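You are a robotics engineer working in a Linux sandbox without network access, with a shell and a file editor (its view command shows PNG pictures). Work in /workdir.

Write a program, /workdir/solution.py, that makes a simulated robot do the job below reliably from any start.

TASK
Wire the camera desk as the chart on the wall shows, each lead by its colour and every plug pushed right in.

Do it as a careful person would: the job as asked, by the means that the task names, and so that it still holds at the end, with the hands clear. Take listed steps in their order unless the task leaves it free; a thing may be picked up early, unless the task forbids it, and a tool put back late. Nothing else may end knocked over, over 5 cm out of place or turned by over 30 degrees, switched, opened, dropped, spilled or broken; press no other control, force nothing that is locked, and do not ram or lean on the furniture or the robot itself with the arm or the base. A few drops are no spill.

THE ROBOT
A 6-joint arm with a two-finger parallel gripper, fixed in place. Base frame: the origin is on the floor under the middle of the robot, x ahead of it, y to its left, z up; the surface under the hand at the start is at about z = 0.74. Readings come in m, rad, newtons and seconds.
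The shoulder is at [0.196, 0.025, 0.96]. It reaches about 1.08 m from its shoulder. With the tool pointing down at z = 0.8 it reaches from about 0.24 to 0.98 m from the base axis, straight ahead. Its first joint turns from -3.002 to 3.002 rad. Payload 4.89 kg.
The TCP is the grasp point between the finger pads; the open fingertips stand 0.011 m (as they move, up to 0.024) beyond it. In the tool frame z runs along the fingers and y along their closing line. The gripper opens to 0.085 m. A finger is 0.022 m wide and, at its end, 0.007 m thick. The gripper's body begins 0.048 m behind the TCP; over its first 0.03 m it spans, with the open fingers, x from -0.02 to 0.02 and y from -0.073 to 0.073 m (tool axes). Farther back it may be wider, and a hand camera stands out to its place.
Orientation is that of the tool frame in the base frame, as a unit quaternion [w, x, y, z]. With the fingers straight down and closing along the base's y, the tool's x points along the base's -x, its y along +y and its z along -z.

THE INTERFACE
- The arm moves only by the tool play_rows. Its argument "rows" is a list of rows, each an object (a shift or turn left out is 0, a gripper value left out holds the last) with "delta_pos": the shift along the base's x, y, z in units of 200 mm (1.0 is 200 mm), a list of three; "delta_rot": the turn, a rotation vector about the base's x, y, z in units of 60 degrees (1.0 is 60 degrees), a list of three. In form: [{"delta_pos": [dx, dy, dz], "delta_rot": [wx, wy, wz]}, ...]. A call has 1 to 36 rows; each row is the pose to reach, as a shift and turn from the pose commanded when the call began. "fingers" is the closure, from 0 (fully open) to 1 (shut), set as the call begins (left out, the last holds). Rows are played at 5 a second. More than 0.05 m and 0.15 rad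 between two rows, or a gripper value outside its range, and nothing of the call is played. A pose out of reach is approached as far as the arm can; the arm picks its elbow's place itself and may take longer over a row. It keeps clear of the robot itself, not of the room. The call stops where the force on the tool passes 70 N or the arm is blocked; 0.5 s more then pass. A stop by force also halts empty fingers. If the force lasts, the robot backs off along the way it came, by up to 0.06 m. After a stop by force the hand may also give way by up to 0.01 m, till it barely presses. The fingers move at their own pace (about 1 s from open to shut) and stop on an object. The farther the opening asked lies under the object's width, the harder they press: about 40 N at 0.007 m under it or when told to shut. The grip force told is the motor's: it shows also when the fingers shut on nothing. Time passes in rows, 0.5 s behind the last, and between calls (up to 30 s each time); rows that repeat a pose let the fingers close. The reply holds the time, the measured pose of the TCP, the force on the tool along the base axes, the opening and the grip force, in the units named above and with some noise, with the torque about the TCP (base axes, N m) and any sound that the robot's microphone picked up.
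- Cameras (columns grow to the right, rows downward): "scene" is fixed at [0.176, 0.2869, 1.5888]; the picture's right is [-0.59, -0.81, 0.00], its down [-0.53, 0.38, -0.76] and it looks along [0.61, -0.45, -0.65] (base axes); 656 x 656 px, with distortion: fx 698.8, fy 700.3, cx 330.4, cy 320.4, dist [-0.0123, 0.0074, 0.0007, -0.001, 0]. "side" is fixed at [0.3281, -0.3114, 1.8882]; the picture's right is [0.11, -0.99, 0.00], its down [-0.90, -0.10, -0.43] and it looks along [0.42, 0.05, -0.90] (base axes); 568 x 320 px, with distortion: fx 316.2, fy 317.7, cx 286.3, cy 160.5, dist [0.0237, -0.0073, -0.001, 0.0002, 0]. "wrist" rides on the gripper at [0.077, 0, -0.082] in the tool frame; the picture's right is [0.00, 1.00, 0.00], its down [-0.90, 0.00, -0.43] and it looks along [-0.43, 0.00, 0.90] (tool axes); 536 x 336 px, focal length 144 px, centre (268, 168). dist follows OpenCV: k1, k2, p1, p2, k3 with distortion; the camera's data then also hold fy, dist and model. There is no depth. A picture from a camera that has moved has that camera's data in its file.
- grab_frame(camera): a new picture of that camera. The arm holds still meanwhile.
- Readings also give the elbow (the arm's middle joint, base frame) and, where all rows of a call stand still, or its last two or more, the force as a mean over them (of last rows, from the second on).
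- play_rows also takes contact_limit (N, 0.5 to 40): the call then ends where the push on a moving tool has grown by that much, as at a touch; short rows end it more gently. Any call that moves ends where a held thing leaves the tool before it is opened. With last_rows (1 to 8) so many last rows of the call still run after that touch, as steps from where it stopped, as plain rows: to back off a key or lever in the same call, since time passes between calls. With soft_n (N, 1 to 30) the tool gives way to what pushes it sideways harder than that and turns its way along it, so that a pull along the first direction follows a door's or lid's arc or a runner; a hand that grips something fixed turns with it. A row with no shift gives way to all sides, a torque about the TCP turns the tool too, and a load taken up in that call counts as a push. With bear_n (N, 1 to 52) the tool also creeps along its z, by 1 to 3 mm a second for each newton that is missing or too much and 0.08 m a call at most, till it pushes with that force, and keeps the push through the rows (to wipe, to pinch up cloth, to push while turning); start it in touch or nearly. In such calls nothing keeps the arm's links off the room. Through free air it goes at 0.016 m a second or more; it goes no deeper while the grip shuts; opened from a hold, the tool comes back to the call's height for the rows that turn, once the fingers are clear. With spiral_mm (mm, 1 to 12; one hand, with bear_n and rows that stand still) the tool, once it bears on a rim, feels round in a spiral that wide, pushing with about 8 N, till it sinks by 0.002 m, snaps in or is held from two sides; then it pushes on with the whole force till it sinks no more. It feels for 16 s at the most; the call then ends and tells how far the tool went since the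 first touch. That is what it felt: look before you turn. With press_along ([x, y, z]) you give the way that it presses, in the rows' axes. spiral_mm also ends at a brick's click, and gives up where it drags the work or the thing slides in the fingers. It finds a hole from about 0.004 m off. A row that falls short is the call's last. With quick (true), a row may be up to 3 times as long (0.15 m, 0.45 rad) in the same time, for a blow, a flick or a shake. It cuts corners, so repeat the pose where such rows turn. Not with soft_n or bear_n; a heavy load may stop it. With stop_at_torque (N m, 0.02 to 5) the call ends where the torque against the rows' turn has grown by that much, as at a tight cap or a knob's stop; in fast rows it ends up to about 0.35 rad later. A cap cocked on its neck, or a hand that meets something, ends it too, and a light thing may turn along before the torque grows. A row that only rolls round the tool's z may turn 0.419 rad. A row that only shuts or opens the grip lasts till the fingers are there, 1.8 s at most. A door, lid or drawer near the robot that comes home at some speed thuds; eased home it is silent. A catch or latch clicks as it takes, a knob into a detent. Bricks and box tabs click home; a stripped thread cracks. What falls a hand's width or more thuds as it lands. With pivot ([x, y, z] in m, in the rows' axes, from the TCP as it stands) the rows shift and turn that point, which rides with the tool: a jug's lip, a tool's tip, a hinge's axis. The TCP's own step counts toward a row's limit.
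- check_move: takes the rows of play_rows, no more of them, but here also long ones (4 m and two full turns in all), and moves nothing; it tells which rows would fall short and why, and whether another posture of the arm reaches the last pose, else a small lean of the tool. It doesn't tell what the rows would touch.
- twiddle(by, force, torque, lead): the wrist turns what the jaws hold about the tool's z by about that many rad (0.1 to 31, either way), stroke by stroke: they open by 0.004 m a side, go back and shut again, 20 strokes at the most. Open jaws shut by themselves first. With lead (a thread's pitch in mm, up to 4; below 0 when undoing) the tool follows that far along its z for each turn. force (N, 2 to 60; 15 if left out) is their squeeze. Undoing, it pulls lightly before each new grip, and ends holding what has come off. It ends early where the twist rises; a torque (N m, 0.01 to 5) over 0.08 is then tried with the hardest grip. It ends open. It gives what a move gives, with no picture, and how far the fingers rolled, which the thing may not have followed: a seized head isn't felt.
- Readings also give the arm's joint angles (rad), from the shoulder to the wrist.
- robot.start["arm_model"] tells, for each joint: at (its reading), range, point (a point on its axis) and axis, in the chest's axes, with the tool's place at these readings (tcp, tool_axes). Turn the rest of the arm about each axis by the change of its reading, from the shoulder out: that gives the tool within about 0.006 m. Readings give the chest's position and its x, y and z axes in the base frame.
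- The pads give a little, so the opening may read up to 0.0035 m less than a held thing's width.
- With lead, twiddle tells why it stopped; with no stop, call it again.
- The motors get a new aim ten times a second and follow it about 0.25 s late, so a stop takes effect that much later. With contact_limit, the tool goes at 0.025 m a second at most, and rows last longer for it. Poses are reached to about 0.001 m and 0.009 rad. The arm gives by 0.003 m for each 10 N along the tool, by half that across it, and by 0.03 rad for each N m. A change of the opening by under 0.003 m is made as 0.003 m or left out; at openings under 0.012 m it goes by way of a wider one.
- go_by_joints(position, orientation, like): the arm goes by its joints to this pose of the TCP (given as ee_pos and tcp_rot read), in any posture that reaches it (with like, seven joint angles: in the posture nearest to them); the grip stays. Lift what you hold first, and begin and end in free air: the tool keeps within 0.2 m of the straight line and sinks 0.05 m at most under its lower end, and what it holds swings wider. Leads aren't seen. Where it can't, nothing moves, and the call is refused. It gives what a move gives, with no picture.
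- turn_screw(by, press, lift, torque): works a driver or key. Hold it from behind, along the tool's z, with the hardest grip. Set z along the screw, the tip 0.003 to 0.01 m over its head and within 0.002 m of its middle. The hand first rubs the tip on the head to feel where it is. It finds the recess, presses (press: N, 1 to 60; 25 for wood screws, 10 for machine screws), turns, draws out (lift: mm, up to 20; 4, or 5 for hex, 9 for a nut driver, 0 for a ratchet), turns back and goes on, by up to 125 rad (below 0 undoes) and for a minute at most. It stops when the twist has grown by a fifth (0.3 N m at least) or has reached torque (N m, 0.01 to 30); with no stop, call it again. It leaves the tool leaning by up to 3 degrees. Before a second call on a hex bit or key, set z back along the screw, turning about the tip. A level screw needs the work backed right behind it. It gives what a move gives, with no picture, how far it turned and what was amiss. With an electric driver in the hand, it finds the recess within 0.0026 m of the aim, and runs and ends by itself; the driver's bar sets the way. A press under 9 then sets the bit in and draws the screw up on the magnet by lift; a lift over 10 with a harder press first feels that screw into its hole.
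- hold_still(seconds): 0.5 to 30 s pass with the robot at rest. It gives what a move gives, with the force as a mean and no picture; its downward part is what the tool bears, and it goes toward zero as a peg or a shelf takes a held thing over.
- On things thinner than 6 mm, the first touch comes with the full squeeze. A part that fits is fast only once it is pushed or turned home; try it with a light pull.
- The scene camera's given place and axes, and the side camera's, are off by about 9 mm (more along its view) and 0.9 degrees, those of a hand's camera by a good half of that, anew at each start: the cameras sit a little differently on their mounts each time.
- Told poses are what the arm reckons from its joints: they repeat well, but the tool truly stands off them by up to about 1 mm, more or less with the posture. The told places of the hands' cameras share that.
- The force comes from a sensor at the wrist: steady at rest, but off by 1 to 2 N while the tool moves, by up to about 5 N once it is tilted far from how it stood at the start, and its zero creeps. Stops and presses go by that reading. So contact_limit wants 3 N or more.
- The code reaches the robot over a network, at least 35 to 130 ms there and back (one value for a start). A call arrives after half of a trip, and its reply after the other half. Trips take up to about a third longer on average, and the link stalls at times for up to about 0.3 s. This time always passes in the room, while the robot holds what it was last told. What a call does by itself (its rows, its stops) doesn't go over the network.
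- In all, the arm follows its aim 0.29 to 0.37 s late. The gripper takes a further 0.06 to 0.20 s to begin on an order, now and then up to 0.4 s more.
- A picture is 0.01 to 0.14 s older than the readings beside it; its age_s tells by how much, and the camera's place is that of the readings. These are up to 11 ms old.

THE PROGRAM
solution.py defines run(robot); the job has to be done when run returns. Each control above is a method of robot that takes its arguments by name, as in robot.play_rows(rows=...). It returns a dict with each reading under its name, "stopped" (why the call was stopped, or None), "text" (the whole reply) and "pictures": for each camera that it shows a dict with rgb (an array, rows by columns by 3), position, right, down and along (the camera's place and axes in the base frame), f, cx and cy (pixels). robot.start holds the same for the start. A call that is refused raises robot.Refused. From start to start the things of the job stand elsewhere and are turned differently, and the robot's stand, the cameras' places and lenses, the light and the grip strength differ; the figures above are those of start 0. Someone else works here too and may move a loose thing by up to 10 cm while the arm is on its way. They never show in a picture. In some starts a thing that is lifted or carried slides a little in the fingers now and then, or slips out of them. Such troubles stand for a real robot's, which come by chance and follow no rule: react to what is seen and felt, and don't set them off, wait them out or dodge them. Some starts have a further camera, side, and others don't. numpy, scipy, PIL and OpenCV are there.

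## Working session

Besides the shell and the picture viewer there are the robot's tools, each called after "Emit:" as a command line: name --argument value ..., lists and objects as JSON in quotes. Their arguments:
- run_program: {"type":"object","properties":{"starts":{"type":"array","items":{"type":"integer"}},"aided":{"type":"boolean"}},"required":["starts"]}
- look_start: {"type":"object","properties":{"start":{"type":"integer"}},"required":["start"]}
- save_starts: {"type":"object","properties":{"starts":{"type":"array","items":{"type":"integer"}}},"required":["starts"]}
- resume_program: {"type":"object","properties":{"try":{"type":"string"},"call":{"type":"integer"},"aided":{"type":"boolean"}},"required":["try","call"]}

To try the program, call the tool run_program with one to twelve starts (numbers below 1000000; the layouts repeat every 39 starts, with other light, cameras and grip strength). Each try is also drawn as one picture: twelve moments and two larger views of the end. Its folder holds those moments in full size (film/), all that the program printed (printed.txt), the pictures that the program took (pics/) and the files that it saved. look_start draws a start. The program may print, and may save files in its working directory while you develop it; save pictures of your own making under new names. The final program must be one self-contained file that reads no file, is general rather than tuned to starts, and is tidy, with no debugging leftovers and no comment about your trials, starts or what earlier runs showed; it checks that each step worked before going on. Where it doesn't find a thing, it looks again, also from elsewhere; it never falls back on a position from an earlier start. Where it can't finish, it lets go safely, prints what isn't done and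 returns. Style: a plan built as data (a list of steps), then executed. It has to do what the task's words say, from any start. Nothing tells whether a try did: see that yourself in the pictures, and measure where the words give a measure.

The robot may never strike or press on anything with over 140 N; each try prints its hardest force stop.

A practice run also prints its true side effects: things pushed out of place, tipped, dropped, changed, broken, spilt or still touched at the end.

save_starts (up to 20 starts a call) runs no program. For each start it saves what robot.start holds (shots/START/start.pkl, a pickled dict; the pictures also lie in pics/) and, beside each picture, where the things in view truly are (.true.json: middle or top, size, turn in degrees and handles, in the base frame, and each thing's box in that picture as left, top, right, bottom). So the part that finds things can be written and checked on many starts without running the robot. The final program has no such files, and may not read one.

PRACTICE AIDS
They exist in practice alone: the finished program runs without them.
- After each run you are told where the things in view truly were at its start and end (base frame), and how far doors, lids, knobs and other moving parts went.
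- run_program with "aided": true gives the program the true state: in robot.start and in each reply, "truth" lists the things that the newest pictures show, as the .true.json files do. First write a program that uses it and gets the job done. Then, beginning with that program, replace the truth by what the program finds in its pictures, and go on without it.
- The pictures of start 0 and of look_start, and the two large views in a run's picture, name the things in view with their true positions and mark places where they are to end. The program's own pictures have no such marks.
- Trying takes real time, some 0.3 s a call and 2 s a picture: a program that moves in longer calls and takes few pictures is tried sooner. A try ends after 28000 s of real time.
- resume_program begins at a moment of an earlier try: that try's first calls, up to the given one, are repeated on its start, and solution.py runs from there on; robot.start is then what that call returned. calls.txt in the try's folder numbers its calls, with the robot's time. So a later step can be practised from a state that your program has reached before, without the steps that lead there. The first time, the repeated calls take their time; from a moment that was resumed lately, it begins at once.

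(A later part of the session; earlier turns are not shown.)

```bash
cd /workdir/dev; cat p2_survey.py p3_leads.py
```

```text
def port_pattern(width, height, step):
    """A port's plate with its rimmed opening, as it looks on the panel."""
    fine = step / 5
    y = (np.arange(5 * 81) - 202) * fine
    z = (np.arange(5 * 57) - 142) * fine
    y, z = np.meshgrid(abs(y), abs(z))
    outside = np.hypot(y, z) - width / 2 if width == height else np.maximum(y - width / 2, z - height / 2)
    shade = np.where((y < 0.016) & (z < 0.012), 1.35, 1.0)
    shade[outside < 0.0008] = 1.75
    shade[outside < 0] = 0.75
    return cv2.resize(shade.astype(np.float32), (81, 57), interpolation=cv2.INTER_AREA)


def peak_offset(low, middle, high):
    return 0.5 * (low - high) / min(low - 2 * middle + high, -1e-9)


def match_port(view, units, name, place, search):
    """The pixel at which a port lies, looked for within search (m) of its place, or None."""
    step = 0.0005
    margin = int(search / step)
    y, z = np.meshgrid(-step * np.arange(-40 - margin, 41 + margin), -step * np.arange(-28 - margin, 29 + margin))
    grid = units.out(place + np.stack([np.zeros_like(y), y, z], -1))
    probes = view.project(units.out(place + [[0, 0, 0], [0, 0.001, 0], [0, 0, 0.001]]))
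    scales = np.linalg.svd((probes[1:] - probes[0]).T, compute_uv=False)
    patch, seen = view.sample(grid, view.rgb.mean(2, dtype=np.float32), cv2.INTER_CUBIC)
    if scales[1] < 0.45 or not seen[margin:-margin, margin:-margin].all():
        return None
    blur = np.clip(0.6 / np.linalg.norm(probes[1:] - probes[0], axis=1) / 0.5, 0.5, 4)
    pattern = cv2.GaussianBlur(port_pattern(*PORTS[name][1:], step), (0, 0), blur[0], sigmaY=blur[1])
    patch, pattern = (image - cv2.GaussianBlur(image, (0, 0), 8) for image in (np.minimum(patch, 1.8 * np.median(patch)), pattern))
    score = cv2.matchTemplate(patch, pattern, cv2.TM_CCOEFF_NORMED)
    i, j = np.unravel_index(score.argmax(), score.shape)
    if score[i, j] < 0.6 or min(i, j) == 0 or max(i, j) == 2 * margin:
        return None
    shift = np.array([0, j + peak_offset(*score[i, j - 1:j + 2]) - margin, i + peak_offset(*score[i - 1:i + 2, j]) - margin])
    return view.project(units.out(place - step * shift))


def fit_ports(views, rough):
    """Fit the hand camera's mount, the frame of the units and each port's place to several views."""
    names = list(PORTS)
    nominal = np.array([[0.0, PORTS[name][0], PORT_Z] for name in names])
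    spread = np.r_[[0.006] * 3, [0.012] * 3, 0.02, 0.02, 0.004, 0.03, np.tile([0.0003, 0.0005, 0.0003], len(names))]

    def unpack(x):
        x = x * spread
        for view in views:
            view.set_mount(x[:6])
        return x[:6], rough.carry(Frame(x[6:9], turn_z(x[9]))), nominal + x[10:].reshape(-1, 3)

    def errors(x):
        _, units, places = unpack(x)
        points = units.out(places)
        misses = [(view.project(points[found]) - pixels).ravel() / noise for view, found, pixels in sightings]
        return np.concatenate([np.sign(m) * np.sqrt(4 * np.log1p(m * m / 4)) for m in misses] + [x])

    x = np.zeros(len(spread))
    for search, noise in ((0.022, 2.0), (0.008, 0.5), (0.003, 0.15), (0.002, 0.15)):
        _, units, places = unpack(x)
        sightings = []
        for view in views:
            pixels = [match_port(view, units, name, place, search) for name, place in zip(names, places)]
            found = [k for k, pixel in enumerate(pixels) if pixel is not None]
            if found:
                sightings.append((view, found, np.array([pixels[k] for k in found])))
        if len(sightings) < 5:
            raise Trouble("too few ports in sight")
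        x = least_squares(errors, x, max_nfev=30).x
    mount, units, places = unpack(x)
    counts = np.zeros(len(names), int)
    for view, found, pixels in sightings:
        counts[found] += np.linalg.norm(view.project(units.out(places[found])) - pixels, axis=1) < 0.6
    DEBUG('fit', mount=mount, units=units, places=places, nominal=nominal, counts=counts, sightings=sightings)
    if counts.min() < 2:
        raise Trouble(f"the port {names[counts.argmin()]} was not seen")
    return mount, units, dict(zip(names, units.out(places)))


# ---------------------------------------------------------------- seeing the leads

def colour_shares(rgb):
    """How much of each lead's colour the pixels hold: 1 for the colour itself, 0 for any grey."""
    tints = -np.diff(np.array(list(COLOURS.values()), np.float32), axis=1)
    tint = -np.diff(rgb.astype(np.float32), axis=-1)
    shares = np.zeros((len(tints),) + rgb.shape[:-1], np.float32)
    for k in range(len(tints)):
        pair = tint @ np.linalg.inv(tints[[k - 1, k]])
        between = (pair >= 0).all(-1)
        shares[k - 1] += pair[..., 0] * between
        shares[k] += pair[..., 1] * between
    return dict(zip(COLOURS, shares))


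class HandView(View):
    """A picture of the hand camera, with the hand masked out and the leads' colours picked out."""

    def __init__(self, picture, mount, tool, hand):
        super().__init__(picture, mount)
        for part in hand:
            outline = cv2.convexHull(self.project(tool.out(part)).astype(np.float32))
            cv2.fillConvexPoly(self.free, np.round(outline).astype(np.int32), 0)
        rgb = cv2.GaussianBlur(self.rgb.astype(np.float32), (0, 0), 0.5)
        bright = rgb.max(-1)
        self.shades = np.dstack([0.4 * rgb.mean(-1), np.diff(rgb, axis=-1)])
        self.purity = {name: share * (max(COLOURS[name]) + 15) / (bright + 15) for name, share in colour_shares(rgb).items()}
        # The desk mirrors a yellowish wall; that tint is taken off.
        yellow = self.purity["yellow"]
        others = np.max([image for name, image in self.purity.items() if name != "yellow"], 0)
        plain = cv2.erode(((others < 0.25) & (yellow < 0.65) & (bright > 60)).astype(np.float32), np.ones((3, 3)))
        tint = cv2.GaussianBlur(yellow * plain, (0, 0), 6) / (cv2.GaussianBlur(plain, (0, 0), 6) + 1e-3)
        self.purity["yellow"] = np.maximum(yellow - tint, 0) / (1 - tint)
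        stack = np.array(list(self.purity.values()))
        self.labels = np.where(stack.max(0) > 0.3, stack.argmax(0) + 1, 0).astype(np.uint8)


def label_of(colour):
    return list(COLOURS).index(colour) + 1


def body_points(kind):
    """Points whose convex hull is the plug's coloured body, in the plug's frame."""
    if kind.round:
        angles = np.linspace(0, 2 * np.pi, 24, endpoint=False)
        rings = [(0, -0.001), (-0.001, 0), (0.001 - kind.length, 0), (-kind.length, -0.001)]
        return np.array([[x, (kind.width / 2 + less) * np.cos(a), (kind.width / 2 + less) * np.sin(a)]
                         for x, less in rings for a in angles])
    bulges = np.array([way for way in np.ndindex(3, 3, 3) if any(way)], float)
    bulges *= ROUNDING / np.linalg.norm(bulges, axis=1, keepdims=True)
    corner = np.array([kind.length, kind.width, THICK]) / 2 - ROUNDING + bulges
    return np.concatenate([corner * (2 * np.array(side) - 1) for side in np.ndindex(2, 2, 2)]) - [kind.length / 2, 0, 0]


def outline_points(view, plug, kind):
    """Points along the body's outline in a view (in the plug's frame), with its outward normals."""
    body = body_points(kind)
    pixels = view.project(plug.out(body))
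    order = cv2.convexHull(pixels.astype(np.float32), returnPoints=False).ravel()
    order = np.r_[order, order[0]]
    sides = np.diff(pixels[order], axis=0)
    marks = np.r_[0, np.cumsum(np.linalg.norm(sides, axis=1))]
    stations = np.linspace(0, marks[-1], int(np.clip(marks[-1] / 1.5, 12, 90)), endpoint=False)
    points = np.stack([np.interp(stations, marks, body[order, k]) for k in range(3)], 1)
    normals = sides[np.searchsorted(marks, stations, "right") - 1] @ [[0, -1], [1, 0]]
    normals /= np.linalg.norm(normals, axis=1, keepdims=True)
    ring = BOOT_RADIUS * np.array([[0, np.cos(a), np.sin(a)] for a in np.arange(12) * np.pi / 6])
    boot = view.project(plug.out(np.r_[ring, 0.8 * ring - [BOOT, 0, 0]] - [kind.length, 0, 0]))
    boot = cv2.convexHull(boot.astype(np.float32))
    clear = np.array([cv2.pointPolygonTest(boot, tuple(pixel), False) < 0 for pixel in view.project(plug.out(points))])
    return points[clear], normals[clear]


def find_edges(view, colour, pixels, normals, reach):
    """How far along each normal the colour ends (NaN if nowhere), and whether that place is in sight."""
    offsets = np.arange(-reach - 2.5, reach + 2.51, 0.25)
    lines = (pixels[:, None] + offsets[:, None] * normals[:, None]).astype(np.float32)
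    purity, shades = (cv2.remap(image, lines, None, cv2.INTER_LINEAR) for image in (view.purity[colour], view.shades))
    labels, free = (cv2.remap(image, lines, None, cv2.INTER_NEAREST) for image in (view.labels, view.free))
    hidden = (free == 0) | ((labels != 0) & (labels != label_of(colour)))
    ends = (purity[:, 10:-11] >= 0.4) & (purity[:, 11:-10] < 0.4)
    nearest = np.where(ends, abs(offsets[10:-11]), np.inf).argmin(1)
    rows, window = np.arange(len(pixels))[:, None], nearest[:, None] + 10 + np.arange(-7, 10)
    profile = shades[rows, window]
    profile = profile - profile[:, -3:].mean(1, keepdims=True)
    contrast = profile[:, :3].mean(1, keepdims=True)
    filled = np.clip((profile * contrast).sum(-1) / ((contrast ** 2).sum(-1) + 1e-3), 0, 1)
    edges = offsets[window[:, 0]] + 0.25 * (filled.sum(1) - 0.5)
    sound = ends.any(1) & (np.linalg.norm(contrast[:, 0], axis=1) > 12) & ~hidden[rows, window].any(1)
    middle = len(offsets) // 2
    return np.where(sound, edges, np.nan), ~hidden[:, middle - 7:middle + 10].any(1)


def fit_plug(views, colour, guess, doubt, reaches=(0.008, 0.004, 0.002, 0.0015), ends_only=False):
    """The plug's frame (origin in its body's front face, x forward) and the share of its outline that fits.

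    doubt is how far the guess may be off: three shifts and three turns, in its own axes.
    ends_only leaves out the sides, whose colour the finger pads mirror.
    """
    kind = KINDS[colour]
    middle = np.array([-kind.length / 2, 0, 0])

    def placed(x):
        swing = turn(x[3:6] * doubt[3:])
        return guess.carry(Frame(x[:3] * doubt[:3] + middle - swing @ middle, swing))

    def errors(x):
        plug = placed(x)
        misses = np.concatenate([(((view.project(plug.out(points)) - pixels) * normals).sum(1) + bleed * x[6]) / noise
                                 for view, points, normals, pixels, noise in marks])
        return np.r_[np.sign(misses) * np.sqrt(np.log1p(misses ** 2)), x]

    # The seventh unknown is how far the colour bleeds over the outline.
    x, doubt, bleed = np.zeros(7), np.asarray(doubt, float), 0.3 if len(views) > 1 else 0.01
    for reach in reaches:
        plug, marks, in_sight = placed(x), [], 0
        for view in views:
            depth = view.camera.into(plug.out(middle))[2]
            if not 0.05 < depth < 0.36:
                continue
            scale = view.focal[0] / depth
            points, normals = outline_points(view, plug, kind)
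            if ends_only:
                points, normals = (values[abs(normals[:, 1]) > 0.55] for values in (points, normals))
            if not len(points):
                continue
            pixels = view.project(plug.out(points))
            edges, seen = find_edges(view, colour, pixels, normals, np.ceil(reach * scale + 0.5))
            found = np.isfinite(edges)
            in_sight += (seen | found).sum()
            if found.any():
                pixels = pixels[found] + normals[found] * edges[found, None]
                marks.append((view, points[found], normals[found], pixels, max(0.5, reach * scale / 3)))
        if not marks:
            return guess, 0.0
        x = least_squares(errors, x, max_nfev=12).x
    fitting = (abs(errors(x)[:-7]) < 1.15).sum()
    return placed(x), fitting / (in_sight + 2)


class Desk:
    """The leads in space: the small cells in front of the units that every view shows in one colour."""

    CELL = 0.0025

    def __init__(self, views, units, low_y, high_y):
        self.views = views
        self.units = units
        spans = [np.arange(low, high, self.CELL) for low, high in ((-0.42, -0.001), (low_y, high_y), (0.00125, 0.06))]
        cells = np.stack(np.meshgrid(*spans, indexing="ij"), -1)
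        flat = units.out(cells).reshape(len(cells), -1, 3)
        votes = np.zeros((len(COLOURS) + 1,) + flat.shape[:2], np.int8)
        for view in views:
            labels, seen = view.sample(flat, view.labels, cv2.INTER_NEAREST)
            seen &= ((flat - view.camera.origin) ** 2).sum(-1) < 0.42 ** 2
            for label, count in enumerate(votes):
                count += seen & (labels == label)
        most = votes.max(0)
        total = votes.sum(0)
        filled = (votes[0] <= total // 9) & (most >= 3) & (2 * most >= total)
        self.grid = np.where(filled, votes.argmax(0), 0).reshape(cells.shape[:3])
        self.cells = flat.reshape(cells.shape)
        self.points, self.labels = self.cells[self.grid > 0], self.grid[self.grid > 0]

    def lumps(self, colour):
        """Rough frames of the thick places of a lead, the thickest first."""
        kind, own = KINDS[colour], self.grid == label_of(colour)
        mass = gaussian_filter(own.astype(np.float32), 2.0, mode="constant")[own]
        points = self.cells[own]
        for _ in range(4):
            if not len(points) or mass.max() < 0.3:
                return
            offsets = points - points[mass.argmax()]
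            thick = points[(np.linalg.norm(offsets, axis=1) < 0.028) & (mass > 0.6 * mass.max())]
            middle = thick.mean(0)
            along = np.linalg.eigh((thick - middle)[:, :2].T @ (thick - middle)[:, :2])[1][:, 1]
            axes = turn_z(np.arctan2(along[1], along[0]))
            lump = Frame(middle + axes[:, 0] * kind.length / 2, axes)
            yield lump
            rest = (abs(lump.into(points) + [kind.length / 2, 0, 0]) > [0.028, 0.015, 0.03]).any(1)
            points, mass = points[rest], mass[rest]

    def shows(self, colour, points):
        """In what share of their sightings the points have that colour."""
        sightings = [view.sample(points[None], view.labels, cv2.INTER_NEAREST) for view in self.views]
        labels = np.concatenate([labels[seen] for labels, seen in sightings])
        return (labels == label_of(colour)).sum() / max(len(labels), 1)

    def plugs(self, colour):
        """The frames of a lead's plugs, as far as they are seen."""
        kind, found = KINDS[colour], []
        doubt = [0.006, 0.006, 0.006, 0.01 if kind.round else 0.3, 0.3, 0.3]
        stub = np.array([[0.009, 0, 0], [0.012, 0, 0], [0.015, 0, 0]])
        for lump in self.lumps(colour):
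            # Each end is tried as the front; the boot is at the back.
            ways = [lump, lump.carry(Frame(np.array([-kind.length, 0, 0]), turn_z(np.pi)))]
            fits = [fit_plug(self.views, colour, way, doubt) for way in ways]
            boots = [self.shows(colour, plug.out(-stub - [kind.length, 0, 0])) - self.shows(colour, plug.out(stub)) for plug, _ in fits]
            plug, fit = max(zip(fits, boots), key=lambda both: both[0][1] + 0.5 * both[1])[0]
            DEBUG('plug', colour=colour, at=self.units.into(plug.origin), fit=fit, stub=(np.round(boots, 2), [round(float(f), 2) for _, f in fits]))
            if fit > 0.6 and all(np.linalg.norm(plug.origin - other.origin) > 0.012 for other in found):
                found.append(plug)
            if len(found) == 2:
                break
        return found

    def trace(self, colour, plug):
        """Points 0.008 apart along a lead, from a plug's front some way down its cable."""
        own = self.points[self.labels == label_of(colour)]
        path = [plug.out([-0.008 * k, 0, 0]) for k in range(6)]
        way = -plug.axes[:, 0]
        while len(path) < 36:
            offsets = own - path[-1]
            reach = np.linalg.norm(offsets, axis=1)
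            ahead = (reach > 0.006) & (reach < 0.05) & (offsets @ way > 0.75 * reach)
            if not ahead.any():
                break
            # Where the cable is hidden, the path heads for the nearest part that shows again.
            way = offsets[ahead & (reach < reach[ahead].min() + 0.008)].mean(0)
            way /= np.linalg.norm(way)
            path.append(path[-1] + 0.008 * way)

    def obstacles(self, colour, path):
        """All points but those of the stretch of lead along the path."""
        offsets = (self.points[:, None] - path) * [1, 1, 0.6]
        girth = np.where(np.arange(len(path)) < 6, KINDS[colour].width / 2 + 0.007, 0.009)
        own = (self.labels == label_of(colour)) & (np.linalg.norm(offsets, axis=2) < girth).any(1)
        return self.points[~own]


# ---------------------------------------------------------------- reading the chart

def chart_colours(view, units):
    """The colours of the chart's bars from top to bottom, or None if they are not all seen."""
    step = 0.002
    y, z = np.meshgrid(np.arange(0.6, -0.3, -step), np.arange(0.65, 0.11, -step))
    wall, seen = view.sample(units.out(np.stack([np.full_like(y, 0.17), y, z], -1)))
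    paper = cv2.medianBlur(wall, 21).astype(np.float32)
    wall = wall / (paper + 1) * 220 * seen[..., None]
    bars = []
    for colour, share in colour_shares(wall).items():
        line = cv2.blur(np.minimum(share, 0.5), (35, 3))
        strength = line - np.maximum(np.roll(line, 6, 0), np.roll(line, -6, 0))
        strength = cv2.blur(strength, (25, 1))
        row, column = np.unravel_index(strength.argmax(), strength.shape)
        bars.append((row, column, strength.max(), colour))
    rows, columns, strengths, colours = zip(*sorted(bars))
    gaps = np.diff(rows)
    DEBUG('chart', gaps=list(gaps), columns=np.ptp(columns), strengths=[round(float(s), 2) for s in strengths])
    stacked = np.ptp(columns) * step < 0.07 and gaps.min() * step > 0.02 and gaps.max() < 1.4 * gaps.min()
    return list(colours) if stacked and min(strengths) > 0.08 else None
```

```bash
cd /workdir/dev; cat t22.py; cat dbg.py; cat log.sh; cat build.sh
```

```text
exec(open('lib.py').read())
import re,glob,os
def truef(t):
    R = turn_z(np.radians(t['yaw'] + 90)) @ turn([0, -np.radians(t['tilt'] - 90), 0])
    return Frame(np.array(t['centre']) + R[:, 0] * (0.084 - t['size'][2]) / 2, R)
WC={p:c for c,ps in zip(['red','blue','yellow','green','purple'],CHART_ROWS) for p in ps}
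if not os.path.exists('cases.pkl'):
    hand=[];seated=[];loose=[]
    for run in sorted(os.path.basename(p) for p in glob.glob('../runs/009*')+glob.glob('../runs/010_start[23]')+glob.glob('../runs/011*')):
        U,ports,mount=rack(run); L=loadlooks(run); T=open(f'../runs/{run}/debug.txt').read().split('\n'); cur=[]
        for a,b in zip(T,T[1:]):
            if b.startswith('GRASP'): cur=[]; col=b.split()[1]
            if 'hand seen' in b:
                cur.append(L[int(a.split()[1])])
                if len(cur)==2: hand.append((run,col,cur))
        desks=[(int(a),int(b)) for a,b in re.findall(r'desk \d+ (\d+) views, look (\d+)','\n'.join(T))]
        if run[:3]!='009':
            n,last=desks[-1]; seated.append((run,U,ports,L[last-12:last+1]))
            n,last=desks[0]; loose.append((run,U,ports,L[last-12:last+1]))
    pickle.dump((hand,[(r,(U.origin,U.axes),p,l) for r,U,p,l in seated],[(r,(U.origin,U.axes),p,l) for r,U,p,l in loose]),open('cases.pkl','wb'))
hand,seated,loose=pickle.load(open('cases.pkl','rb'))
def alltrue(ls,c):
    out=[]
    for l in ls:
        for t in l['truth']:
            if t['name']==c+' plug' and all(np.linalg.norm(truef(t).origin-o.origin)>0.01 for o in out): out.append(truef(t))
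    return out
def evaluate(parts='hsl'):
    if 'h' in parts:
        E=[]
        for run,c,ls in hand:
            e=[]
            for l in ls:
                tool=Frame(*l['tool']); v=HandView(l['picture'],l['mount'],tool,[])
                t=min(alltrue([l],c),key=lambda f:np.linalg.norm(f.origin-tool.origin))
                if not e: g=tool.relate(t); g=Frame(g.origin*[1,0,1],turn([0,-np.arctan2(g.axes[2,0],g.axes[0,0]),0]))
                s,f=infit(v,c,tool,g,not e); g=tool.relate(s)
                r=t.relate(s); tip=r.out([KINDS[c].nose,0,0]); e.append(np.array([tip[2]*1000,np.degrees(r.pitch),f]))
            E.append(np.r_[c=='green',e[1]-e[0]][:3])
        E=np.array(E)
        for g in (0,1): e=E[E[:,0]==g,1:]; print('hand',g,'tipz,pitch err mean',e.mean(0).round(2),'sd',e.std(0).round(2),'max',abs(e-e.mean(0)).max(0).round(1))
    for key,cases in (('s',seated),('l',loose)):
        if key not in parts: continue
        A=[]
        for run,U,ports,ls in cases:
            U=Frame(*U); views=[hv(l) for l in ls]; E=[]
            for c in COLOURS:
                for t in alltrue(ls,c):
                    if key=='s':
                        port=min(ports,key=lambda p:np.linalg.norm(ports[p]-t.origin)); seat=Frame(ports[port],U.axes)
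                        if np.linalg.norm(seat.origin-t.origin)>0.01: continue
                        p,f=fit_plug(views,c,seat,[0.004,0.004,0.002,0.01 if c=='green' else 0.1,0.1,0.2]); r=seat.relate(p); tr=seat.relate(t)
                        E.append(np.r_[r.origin*1000,np.degrees([r.heading-tr.heading,r.pitch-tr.pitch]),f])
                    else:
                        p,f=fit_plug(views,c,t.shifted(np.array([0.002,-0.002,0.002])),[0.006,0.006,0.006,0.01 if c=='green' else 0.3,0.3,0.3]); r=t.relate(p)
                        E.append(np.r_[U.axes.T@(p.origin-t.origin)*1000-[0,0,(U.origin[2]-0.74)*1000],np.degrees([r.heading,r.pitch]),f])
            E=np.array(E); A.append(E)
            if 'v' in parts: print(key,run[4:],E.mean(0).round(1),'sd',E.std(0).round(1))
        M=np.array([a.mean(0) for a in A]); print(key,'mean',M.mean(0).round(2),'between',M.std(0).round(2),'within',np.concatenate([a-a.mean(0) for a in A]).std(0).round(2),'minfit',min(a[:,5].min() for a in A).round(2))
def infit(v,c,tool,g,first):
    d=0.002 if first else 0.004
    return fit_plug([v],c,tool.carry(g),[d,1e-4,d,1e-3,25*d,1e-3],(2*d,0.004,0.002,0.0015),ends_only=True)
GAMMA=1.0; HALF=2.5; ITER=3
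def new_edges(view, colour, pixels, normals, reach):
    def along(offsets, image, mode=cv2.INTER_LINEAR):
        return cv2.remap(image, (pixels[:, None] + offsets[..., None] * normals[:, None]).astype(np.float32), None, mode)
    def hidden(offsets):
        labels, free = (along(offsets, image, cv2.INTER_NEAREST) for image in (view.labels, view.free))
        return ((free == 0) | ((labels != 0) & (labels != label_of(colour)))).any(1)
    if getattr(view,'g',None)!=GAMMA:
        rgb=255*(view.rgb.astype(np.float32)/255)**GAMMA; rgb=cv2.GaussianBlur(rgb,(0,0),0.5); view.sh=np.dstack([0.4*rgb.mean(-1),np.diff(rgb,axis=-1)]); view.g=GAMMA
    offsets = np.arange(-reach, reach + 2.01, 0.25)
    purity = along(offsets, view.purity[colour])
    ends = (purity[:, :-1] >= 0.4) & (purity[:, 1:] < 0.4)
    edges = offsets[np.where(ends, abs(offsets[:-1]), np.inf).argmin(1)]
    window = np.arange(-HALF, HALF+0.01, 0.25)
    for _ in range(ITER):
        profile = along(edges[:, None] + window, view.sh)
        profile = profile - profile[:, -3:].mean(1, keepdims=True)
        contrast = profile[:, :3].mean(1, keepdims=True)
        filled = np.clip((profile * contrast).sum(-1) / ((contrast ** 2).sum(-1) + 1e-3), 0, 1)
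        edges = edges + 0.25 * (filled.sum(1) - len(window) / 2)
    sound = ends.any(1) & (np.linalg.norm(contrast[:, 0], axis=1) > 12/GAMMA**2) & ~hidden(edges[:, None] + window)
    return np.where(sound, edges, np.nan), ~hidden(window)
if __name__=='__main__':
    print('old'); evaluate('hslv')
    find_edges=new_edges
    for GAMMA,HALF,ITER in ((1,2,3),(2.2,2,3)):
        print(GAMMA,HALF,ITER); evaluate()


import pickle as _pk, time as _tm
_DBG = open('debug.txt', 'w')
_KNOWN = ('clock', 'ee_pos', 'tcp_rot', 'ft_force', 'wrist_torque', 'finger_gap', 'finger_force', 'joint angles', 'elbow', 'chest position', 'chest axes', "joints allow a turn about the tool's z of")
_LOOKS = []; _ST = dict(desk=0, U=None, n=dict(tug=0, TROUBLE=0, search=0, slid=0))
def SAY(*a):
    np.set_printoptions(suppress=True, linewidth=200)
    print(*a, file=_DBG, flush=True)
def _mm(v): return (np.asarray(v) * 1000).round(1)
def _true(colour, near):
    ts = [t for t in (_LOOKS[-1] or []) if t['name'] == colour + ' plug']
    if not ts: return None, None
    t = min(ts, key=lambda t: np.linalg.norm(np.array(t['centre']) - near))
    R = turn_z(np.radians(t['yaw'] + 90)) @ turn([0, -np.radians(t['tilt'] - 90), 0])
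    return Frame(np.array(t['centre']) + R[:, 0] * (0.084 - t['size'][2]) / 2, R), t
def DEBUG(kind, **k):
    U = _ST['U']
    if kind == 'fit':
        SAY('mount', _mm(k['mount']), 'units', k['units'].origin.round(4), np.degrees(k['units'].heading).round(2), k['counts'])
    elif kind == 'rack':
        j = k['job']; _ST['U'] = j.units
        _pk.dump((j.units.origin, j.units.axes, j.ports, j.arm.mount), open('rack.pkl', 'wb'))
    elif kind == 'play':
        a = k['arm']; r = a.reply
        o = ' '.join(f"{x[:3]}={y:.2f}" for x, y in k['options'].items())
        at = a.tool.origin if U is None else U.into(a.tool.origin)
        SAY(f"    t{r['clock']} at", _mm(at), 'err', _mm(a.tool.origin - k['goal'].origin), (rotvec(a.tool.axes @ k['goal'].axes.T) * 1000).round(0), 'F', r['ft_force'], 'gap', r['finger_gap'], o,
              [l.replace("the force on the tool changed by as much as was asked; the commanded pose now lies on the row's line, as far along as the tool got", 'TOUCH') for l in r['text'].split('\n') if l.split(':')[0] not in _KNOWN] or '')
    elif kind == 'look':
        a = k['arm']
        rec = dict(picture=k['reply']['pictures']['wrist'], truth=k['reply'].get('truth'), tool=(a.tool.origin, a.tool.axes), gap=a.gap, mount=a.mount, clock=a.reply['clock'])
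        with open('looks.pkl', 'ab') as f: _pk.dump(rec, f)
        _LOOKS.append(rec['truth']); a.robot_look = len(_LOOKS) - 1; SAY('    look', len(_LOOKS) - 1)
    elif kind == 'desk':
        d = k['desk']; _ST['desk'] += 1
        _pk.dump((d.points, d.labels), open(f"desk{_ST['desk']}.pkl", 'wb')); SAY('  desk', _ST['desk'], len(d.views), 'views, look', len(_LOOKS) - 1)
    elif kind == 'chart':
        SAY('    chart', k)
    elif kind == 'plug':
        SAY('   plug', k['colour'], _mm(k['at']), round(k['fit'], 2), k['stub'])
    elif kind == 'grasp':
        p, g = k['plug'], k['grip']; tp, t = _true(k['colour'], p.origin)
        SAY('GRASP', k['colour'], k['port'], _mm(U.into(p.origin)), 'h', round(np.degrees(wrap(p.heading - U.heading))), 'p', round(np.degrees(p.pitch), 1),
            *(() if tp is None else ('err', _mm(tp.into(p.origin)), 'tilt', t['tilt'])), 'BLOCKED' if g is None else f"lean {np.degrees(np.arccos(-g.tool.axes[2, 2])):.0f} open {g.opening:.3f}")
    elif kind == 'in hand':
        a = k['arm']; h, s = k['held'], k['seen']; tp, t = _true(k['colour'], a.tool.out(h.origin))
        def d(f): r = h.relate(f); return f"{_mm(r.origin)} {np.degrees(r.pitch):.1f}"
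        SAY('  hand seen', d(s), 'fit', round(k['fit'], 2), *(() if tp is None else ('true', d(a.tool.relate(tp)))))
    elif kind == 'at port':
        j = k['job']; seat = j.seat(k['port']); r = seat.relate(k['plug'])
        def d(r): return f"{_mm(r.origin)} {np.degrees(r.heading):.1f} {np.degrees(r.pitch):.1f}"
        tr = None
        for T in _LOOKS[::-1][:13]:
            _LOOKS.append(T); tp, t = _true(k['colour'], seat.origin); _LOOKS.pop()
            if tp is not None and np.linalg.norm(tp.origin - seat.origin) < 0.04: tr = seat.relate(tp); break
        _ST.setdefault('final', {})[k['port']] = tr
        SAY('   atport', k['port'], d(r), round(k['fit'], 2), k['touching'], *(() if tr is None else ('true', d(tr))))
    elif kind == 'end':
        F = _ST.get('final', {})
        bad = {p: None if r is None else (_mm(r.origin[0]), round(np.degrees(r.heading))) for p, r in F.items() if r is None or r.origin[0] < -0.0012 or abs(r.heading) > 0.07}
        print('END', _ST['n'], 'clock', k['job'].arm.reply['clock'], 'filled', len(k['job'].filled), 'bad', bad if k['job'].robot.start.get('truth') else '?')
    else:
        if kind in _ST['n']: _ST['n'][kind] += 1
        SAY(' ', kind, *[f'{a}={_mm(b) if isinstance(b, np.ndarray) else round(b, 4) if isinstance(b, float) else b}' for a, b in k.items()])
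grep -v "^    " /workdir/runs/$1/debug.txt | grep -vE "^   plug|hover|  desk|atport|^mount" | sed -E 's/ err \[[^]]*\] tilt [0-9]+//; s/ p -?0.0//' | awk '/^GRASP/{if(l)print l; l=$0; next} /hand seen|pushed|slid|search|  tug|TROUBLE/{sub(/^ +/,""); if(/hand seen/&&!ENVIRON["H"])next; gsub(/hand seen /,""); l=l" | "$0; next} {if(l)print l; l=""; print} END{print l}' | sed -E 's/ +/ /g; s/GRASP //; s/switcher //; s/pushed depth=/D/; s/snapped=True.*\]//; s/offset=//; s/\[ /[/g; s/ \]/]/g; s/ fit / f/g; s/ true / T/g; s/ open 0.0/ o/; s/ lean / L/; s/ tilt / t/; s/colour=//; s/ahead=False //; s/ahead=True/AHEAD/; s/search depth=/S/g; s/ sideways=[^ ]* upward=[^ ]*//g; s/what=//; s/(\.[0-9]) /\1 /g' | cut -c1-${2:-230}
cd /workdir/dev; cat p1_base.py p2_survey.py p3_leads.py p4_arm.py p5_plan.py dbg.py p6_job.py > ../solution.py; python3 -m pyflakes ../solution.py 2>/dev/null; python3 -m py_compile ../solution.py
```

```bash
cd /workdir/dev; cat p4_arm.py p5_plan.py
```

```text
# ---------------------------------------------------------------- the arm

def tool_frame(reply):
    w, x, y, z = reply["tcp_rot"]
    return Frame(np.array(reply["ee_pos"], float), Rotation.from_quat([x, y, z, w]).as_matrix())


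class Linkage:
    """The arm's joints, to tell whether a pose is within easy reach."""

    def __init__(self, start):
        model = start["arm_model"]
        self.rest, self.points, self.axes = (np.array(model[key]) for key in ("at", "point", "axis"))
        self.chest = Frame(np.array(start["chest position"]), np.array(start["chest axes"]).T)
        self.tool = Frame(np.array(model["tcp"]), np.array(model["tool_axes"]).T)

    def reaches(self, pose, bend=0.4):
        """Whether the tool gets there with the elbow still bent by that much."""
        angles = self.rest.copy()
        for _ in range(40):
            link, points, axes = self.chest, [], []
            for point, axis, angle in zip(self.points, self.axes, angles - self.rest):
                points.append(link.out(point))
                axes.append(link.axes @ axis)
                swing = turn(axis * angle)
                link = link.carry(Frame(point - swing @ point, swing))
            tool = link.carry(self.tool)
            miss = np.r_[pose.origin - tool.origin, rotvec(pose.axes @ tool.axes.T)]
            if np.linalg.norm(miss) < 1e-4:
                return bend < angles[3] < 2.7
            jacobian = np.c_[np.cross(axes, tool.origin - np.array(points)), axes].T
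            change = jacobian.T @ np.linalg.solve(jacobian @ jacobian.T + 1e-4 * np.eye(6), miss)
            angles += change * min(1.0, 0.3 / abs(change).max())
        return False


class Arm:
    """Straight moves to given poses, and the pictures of the hand camera."""

    def __init__(self, robot):
        self.robot = robot
        self.reply = robot.start
        self.aim = tool_frame(robot.start)
        self.mount = np.zeros(6)
        self.reaches = Linkage(robot.start).reaches

    @property
    def tool(self):
        return tool_frame(self.reply)

    @property
    def gap(self):
        return self.reply["finger_gap"]

    @property
    def heard_snap(self):
        return "snap" in self.reply["text"]

    def rows_to(self, goals, step, rest):
        rows, last = [], self.aim
        for goal in goals:
            shift, swing = goal.origin - last.origin, rotvec(goal.axes @ last.axes.T)
            count = int(max(np.ceil(np.linalg.norm(shift) / step), np.ceil(np.linalg.norm(swing) / 0.12), 1))
            rows += [Frame(last.origin + shift * k / count, turn(swing * k / count) @ last.axes) for k in range(1, count + 1)]
            last = goal
        return rows + [last] * rest

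    def play(self, poses, **options):
        rows = [{"delta_pos": ((pose.origin - self.aim.origin) / 0.2).tolist(),
                 "delta_rot": (rotvec(pose.axes @ self.aim.axes.T) / (np.pi / 3)).tolist()} for pose in poses]
        try:
            self.reply = self.robot.play_rows(rows=rows, **options)
        except self.robot.Refused as refusal:
            raise Trouble(f"a move was refused: {refusal}") from refusal
        DEBUG('play', arm=self, goal=poses[-1], options=options)
        self.aim = self.tool if self.reply["stopped"] else poses[-1]
        return self.reply["stopped"]

    def move(self, *goals, step=0.04, rest=1, gap=None, **options):
        """Go through the goals in turn; tells why the arm stopped short, if it did."""
        if gap is not None:
            options["fingers"] = float(np.clip(1 - gap / 0.0855, 0, 1))
        poses = self.rows_to(goals, step, rest)
        for first in range(0, len(poses), 36):
            stopped = self.play(poses[first:first + 36], **options)
            if stopped:
                return stopped
        return None

    def feel(self, *goals, limit=8, step=0.005):
        """Move slowly and stop at a touch."""
        return self.move(*goals, step=step, contact_limit=limit)

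    def travel(self, *goals, gap=None):
        """Move through free air."""
        self.aim = self.tool
        if self.move(*goals, gap=gap):
            raise Trouble("the arm was stopped on its way")

    def settle(self, goal):
        """Take out the small error that a move leaves."""
        self.aim = self.tool
        self.move(goal)

    def grip(self, gap):
        self.move(self.aim, gap=gap, rest=0)

    def look(self, mask_hand=True):
        reply = self.robot.grab_frame(camera="wrist")
        DEBUG('look', arm=self, reply=reply)
        return HandView(reply["pictures"]["wrist"], self.mount, self.tool, hand_parts(self.gap) if mask_hand else [])


# ---------------------------------------------------------------- choosing a grip

@dataclass
class Grip:
    """Where the tool goes to take hold, and how far the fingers are open on the way."""
    tool: Frame
    opening: float

    def among(self, grips):
        return any(abs(self.opening - grip.opening) < 0.001 and np.linalg.norm(self.tool.origin - grip.tool.origin) < 0.0025
                   for grip in grips)


def grip_pose(spot, lean, height):
    """The tool with its fingertips across the spot's x axis, their lowest corner that far under the spot."""
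    axes = tool_axes(0.0, lean)
    tips = np.array([0.0, 0.0, FINGER / 2 * np.sin(lean) - height])
    return spot.carry(Frame(tips - axes[:, 2] * TIP, axes))


def backed_off(tool, level):
    """The tool drawn back along its fingers till the TCP is at that level."""
    return tool.shifted(tool.axes[:, 2] * min(level - tool.origin[2], 0.1) / tool.axes[2, 2])


def hand_cloud(gap):
    """Points all over the hand and its camera, in the tool's frame."""
    pieces = hand_parts(gap) + [CAMERA_BOX]
    return np.concatenate([(share * piece[:, None] + (1 - share) * piece).reshape(-1, 3)
                           for piece in pieces for share in (0.25, 0.5)])


def hits_units(units, grip):
    points = units.into(grip.tool.out(hand_cloud(grip.opening)))
    return ((points[:, 0] > -0.003) & (points[:, 2] < KEYS_Z + 0.008)).any()


def meets_seated(units, obstacles, grip):
    """How many points of plugs that stand out of their ports the hand would meet."""
    places = units.into(obstacles)
    x, y, z = grip.tool.into(obstacles[(places[:, 0] > -0.04) & (places[:, 2] > 0.028)]).T
    girth = np.interp(TIP - z, [0, 0.018, 0.036, 0.05], [0.008, 0.014, 0.016, 0.036])
    return ((abs(x) < 0.016) & (abs(y) < grip.opening / 2 + girth) & (z < TIP)).sum()


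def in_the_way(units, obstacles, grip):
    """How many points lie under or between the fingers, or would stop the hand."""
    x, y, z = grip.tool.into(obstacles).T
    under = (abs(x) < FINGER / 2 + 0.001) & (abs(y) < grip.opening / 2 + 0.0075) & (z < TIP + 0.002)
    return under.sum() + meets_seated(units, obstacles, grip)


def covering(obstacles, plug, kind, lean):
    """How many points lie over a plug, in the way of its lift."""
    x, y, z = plug.into(obstacles).T
    x = x + z * np.tan(lean)
    return ((z > 0.002) & (abs(y) < kind.width / 2) & (x > -kind.length) & (x < kind.nose + 0.002)).sum()


def plan_grasp(desk, arm, colour, plug, seat, tolerated, missed):
    """The best grip on a plug that also brings it to its seat, or None.

    So many points are tolerated in its way; missed holds grips that have failed.
    """
    kind, units = KINDS[colour], desk.units
    if abs(wrap(plug.heading - units.heading)) > MOST_TURN or abs(plug.pitch) > 0.3 or abs(plug.axes[2, 1]) > 0.6:
        return None
    obstacles = desk.obstacles(colour, desk.trace(colour, plug))
    obstacles = obstacles[np.linalg.norm(obstacles - plug.origin, axis=1) < 0.12]
    options = []
    for lean in np.radians([15, 20, 25, 30, 35, 40, 45]):
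        for back in (0.018, 0.015, 0.022):
            spot = Frame(plug.out([-back, 0, 0]), turn_z(plug.heading))
            tool = grip_pose(spot, lean, min(THICK / 2, spot.origin[2] - units.origin[2] - 0.0015))
            if back == 0.018 and not (arm.reaches(tool) and arm.reaches(seat.carry(plug.relate(tool)))):
                break
            for room in (0.013, 0.007):
                grip = Grip(tool, kind.width + room)
                count = in_the_way(units, obstacles, grip) + covering(obstacles, plug, kind, lean)
                if count <= tolerated and not hits_units(units, grip) and not grip.among(missed):
                    options.append((count + 10 * lean + 200 * (abs(back - 0.018) - room), grip))
    return min(options, key=lambda option: option[0])[1] if options else None


def trailed(path, shift):
    """Where the points of a path end up when its last one is dragged by the shift."""
    path = path.copy()
    for _ in range(10):
        path[-1] += shift / 10
        for k in range(len(path) - 2, -1, -1):
            link = path[k] - path[k + 1]
            path[k] = path[k + 1] + 0.008 * link / np.linalg.norm(link)
    return path


@dataclass
class Tug:
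    """A grip on a plug's body or on its cable, and where the tool drags it."""
    grip: Grip
    width: float
    spot: np.ndarray
    end: Grip


def tug_grips(desk, arm, colour, path, obstacles, tolerated, missed):
    """The grips on a plug's body or its cable: index on the path, width, grip and the points in its way."""
    units = desk.units
    for k in [1, 2, 3] + list(range(7, len(path) - 1, 2)):
        along = path[k - 1] - path[k + 1]
        heading = units.heading + wrap(2 * (np.arctan2(along[1], along[0]) - units.heading)) / 2
        width, floor = (KINDS[colour].width, 0.0015) if k < 4 else (2 * CABLE_RADIUS, -0.0025)
        height = min(THICK / 2 - min(floor, 0), path[k, 2] - units.origin[2] - floor)
        for lean, room in product(np.radians([0, 10, 20, 30]), (0.012, 0.007)):
            grip = Grip(grip_pose(Frame(path[k], turn_z(heading)), lean, height), width + room)
            count = in_the_way(units, obstacles, grip)
            if count <= tolerated and not (hits_units(units, grip) or grip.among(missed)) and arm.reaches(grip.tool):
                yield k, width, grip, count
                if count <= 2:
                    break


def plan_tug(desk, arm, colour, plug, anchor, coming, tolerated, missed, tried):
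    """The tug after which a plug most likely lies free, or None.

    anchor is where the lead's other end is plugged in, if it is; coming holds points (x, y) where a lead is
    about to lie; tried holds the spots of earlier tugs.
    """
    units, kind, path = desk.units, KINDS[colour], desk.trace(colour, plug)
    obstacles = desk.obstacles(colour, path)
    heights = obstacles[:, 2] - units.origin[2]
    anything, raised, soon = cKDTree(obstacles[:, :2]), cKDTree(obstacles[heights > 0.012, :2]), cKDTree(coming)
    turned = wrap(plug.heading - units.heading)
    options = []
    for k, width, grip, count in tug_grips(desk, arm, colour, path, obstacles, tolerated, missed):
        by_body = k < 4
        low = obstacles[(heights < 0.016) & (heights > (0.007 if by_body else 0)), :2] - path[2, :2]
        backward = np.arctan2(*(path[k + 1] - path[k - 1])[1::-1])
        swing = turn_z(-np.sign(turned) * np.clip(abs(turned) - 0.5, 0, 1.5) if by_body else 0.0)
        veers = np.radians(np.arange(-180, 180, 20) if by_body else np.arange(-60, 61, 20))
        for veer, distance in product(veers, (0.02, 0.035, 0.05, 0.075, 0.1, 0.13)):
            shift = turn_z(backward + veer)[:, 0] * distance
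            end = path[k] + shift
            body = end + (path[:5] - path[k]) @ swing.T if by_body else trailed(path[:k + 1], shift)[:5]
            x, y, _ = units.into(np.r_[body, [end]]).T
            if x.min() < -0.34 or x.max() > -0.02 - kind.nose or y.min() < -0.48 or y.max() > 0.42:
                continue
            if anchor is not None and np.linalg.norm(end - anchor) > CABLE - 0.008 * k:
                continue
            room = min(anything.query(body[:, :2])[0].min(), soon.query(body[:, :2])[0].min() - 0.008, 0.032)
            track = path[k, :2] + np.linspace(0.012, distance, 8)[:, None] * shift[:2] / distance
            brushing = np.maximum(0.022 - raised.query(track)[0], 0).max()
            # What lies low in the plug's own track is pushed along with it.
            travel = (body[2] - path[2])[:2]
            ahead, aside = (low @ np.array([travel, travel[::-1] * [-1, 1]]).T / np.linalg.norm(travel)).T
            ploughed = ((ahead > 0.008) & (ahead < np.linalg.norm(travel) + 0.012) & (abs(aside) < 0.012)).sum() > 4
            skew = abs(wrap(np.arctan2(*(body[0] - body[4])[1::-1]) - units.heading))
            cost = 1000 * (2 * brushing - room) + 18 * ploughed + 30 * distance + 8 * max(skew - 0.7, 0)
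            cost += 0.3 * count + (0 if by_body else 2 + 0.4 * k + 1.5 * abs(veer))
            cost += sum(6 for spot in tried if np.linalg.norm(spot - path[k]) < 0.012)
            tool = Frame(end + swing @ (grip.tool.origin - path[k]), swing @ grip.tool.axes)
            options.append((cost, Tug(grip, width, path[k], Grip(tool, width + (0.011 if by_body else 0.04)))))
    for _, tug in sorted(options, key=lambda option: option[0])[:200]:
        if not hits_units(units, tug.end) and not meets_seated(units, obstacles, tug.end) and arm.reaches(tug.end.tool):
            return tug
    return None


# ---------------------------------------------------------------- the order of the plugs

def lead_course(left, right):
    """Points (x, y) along a lead between two plugs: their bodies and a cable that bends as little as it can."""
    share = np.linspace(0, 1, 40)
    waves = np.sin(np.pi * np.arange(1, 6) * share[:, None])
    start, end = (plug.out([-FLAT.length - BOOT, 0, 0])[:2] for plug in (left, right))
    steady = left.heading + np.pi + share * (np.pi + right.heading - left.heading)

    def cable(x):
        headings = steady + waves @ x
        return headings, start + np.cumsum(np.c_[np.cos(headings), np.sin(headings)], 0) * CABLE / len(share)

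    def errors(x):
        headings, points = cable(x)
        return np.r_[np.diff(headings), 100 * (points[-1] - end)]

    bodies = [plug.out([[-0.01 * k, 0, 0] for k in range(5)])[:, :2] for plug in (left, right)]
    return np.r_[bodies[0], cable(least_squares(errors, np.zeros(5)).x)[1], bodies[1][::-1]]


def hindrance(course, plug):
    """From 0 to 1: how surely a lead on that course keeps the fingers off a plug."""
    held = plug.out([[-0.008, 0, 0], [-0.018, 0, 0], [-0.03, 0, 0]])[:, :2]
    return np.clip((0.04 - np.linalg.norm(course[:, None] - held, axis=2).min()) / 0.025, 0, 1)


def course_with(lying, lead, seated):
    """The course of a lead, given by its two ports, with the ends that are in seated plugged in."""
    return lead_course(*(Frame(np.array([0.0, PORTS[port][0], PORT_Z]), np.eye(3)) if port in seated else lying[port]
                         for port in lead))


def best_orders(lying, filled):
    """For each empty port, the best order of filling that begins with it, as (cost, ports).

    The cost tells how much the plugs get covered and the leads wound together. lying holds for each
    empty port the frame of its plug, in the units' frame.
    """
    lead_of = {port: lead for lead in CHART_ROWS for port in lead}
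    course_of = cache(lambda lead, seated: course_with(lying, lead, seated))

    @cache
    def covering_cost(port, lead, seated):
        course = course_of(lead, seated)
        if port in lead:
            course = course[:20] if port == lead[1] else course[-20:]
        by_panel = np.clip(1 + lying[port].origin[0] / 0.12, 0, 1)
        return hindrance(course, lying[port]) * ((1 + 2 * by_panel) if seated else 0.7)

    def winds(port, other):
        """Whether a plug is carried over a lead that has to cross back over it."""
        y, other_y = lying[port].origin[1], lying[other].origin[1]
        side = np.sign(y - other_y)
        return side * (PORTS[port][0] - PORTS[other][0]) > 0 > side * (PORTS[port][0] - other_y)

    @cache
    def orders(empty):
        found = {}
        for rank, port in enumerate(empty):
            cost = sum(covering_cost(port, lead, frozenset(lead) - set(empty)) for lead in CHART_ROWS)
            cost += 0.01 * rank + sum(1.5 for other in empty if other not in lead_of[port] and winds(port, other))
            later_cost, later = min(orders(empty[:rank] + empty[rank + 1:]).values(), default=(0.0, []))
            found[port] = (cost + later_cost, [port] + later)
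        return found

    return orders(tuple(port for port in lead_of if port not in filled))
```

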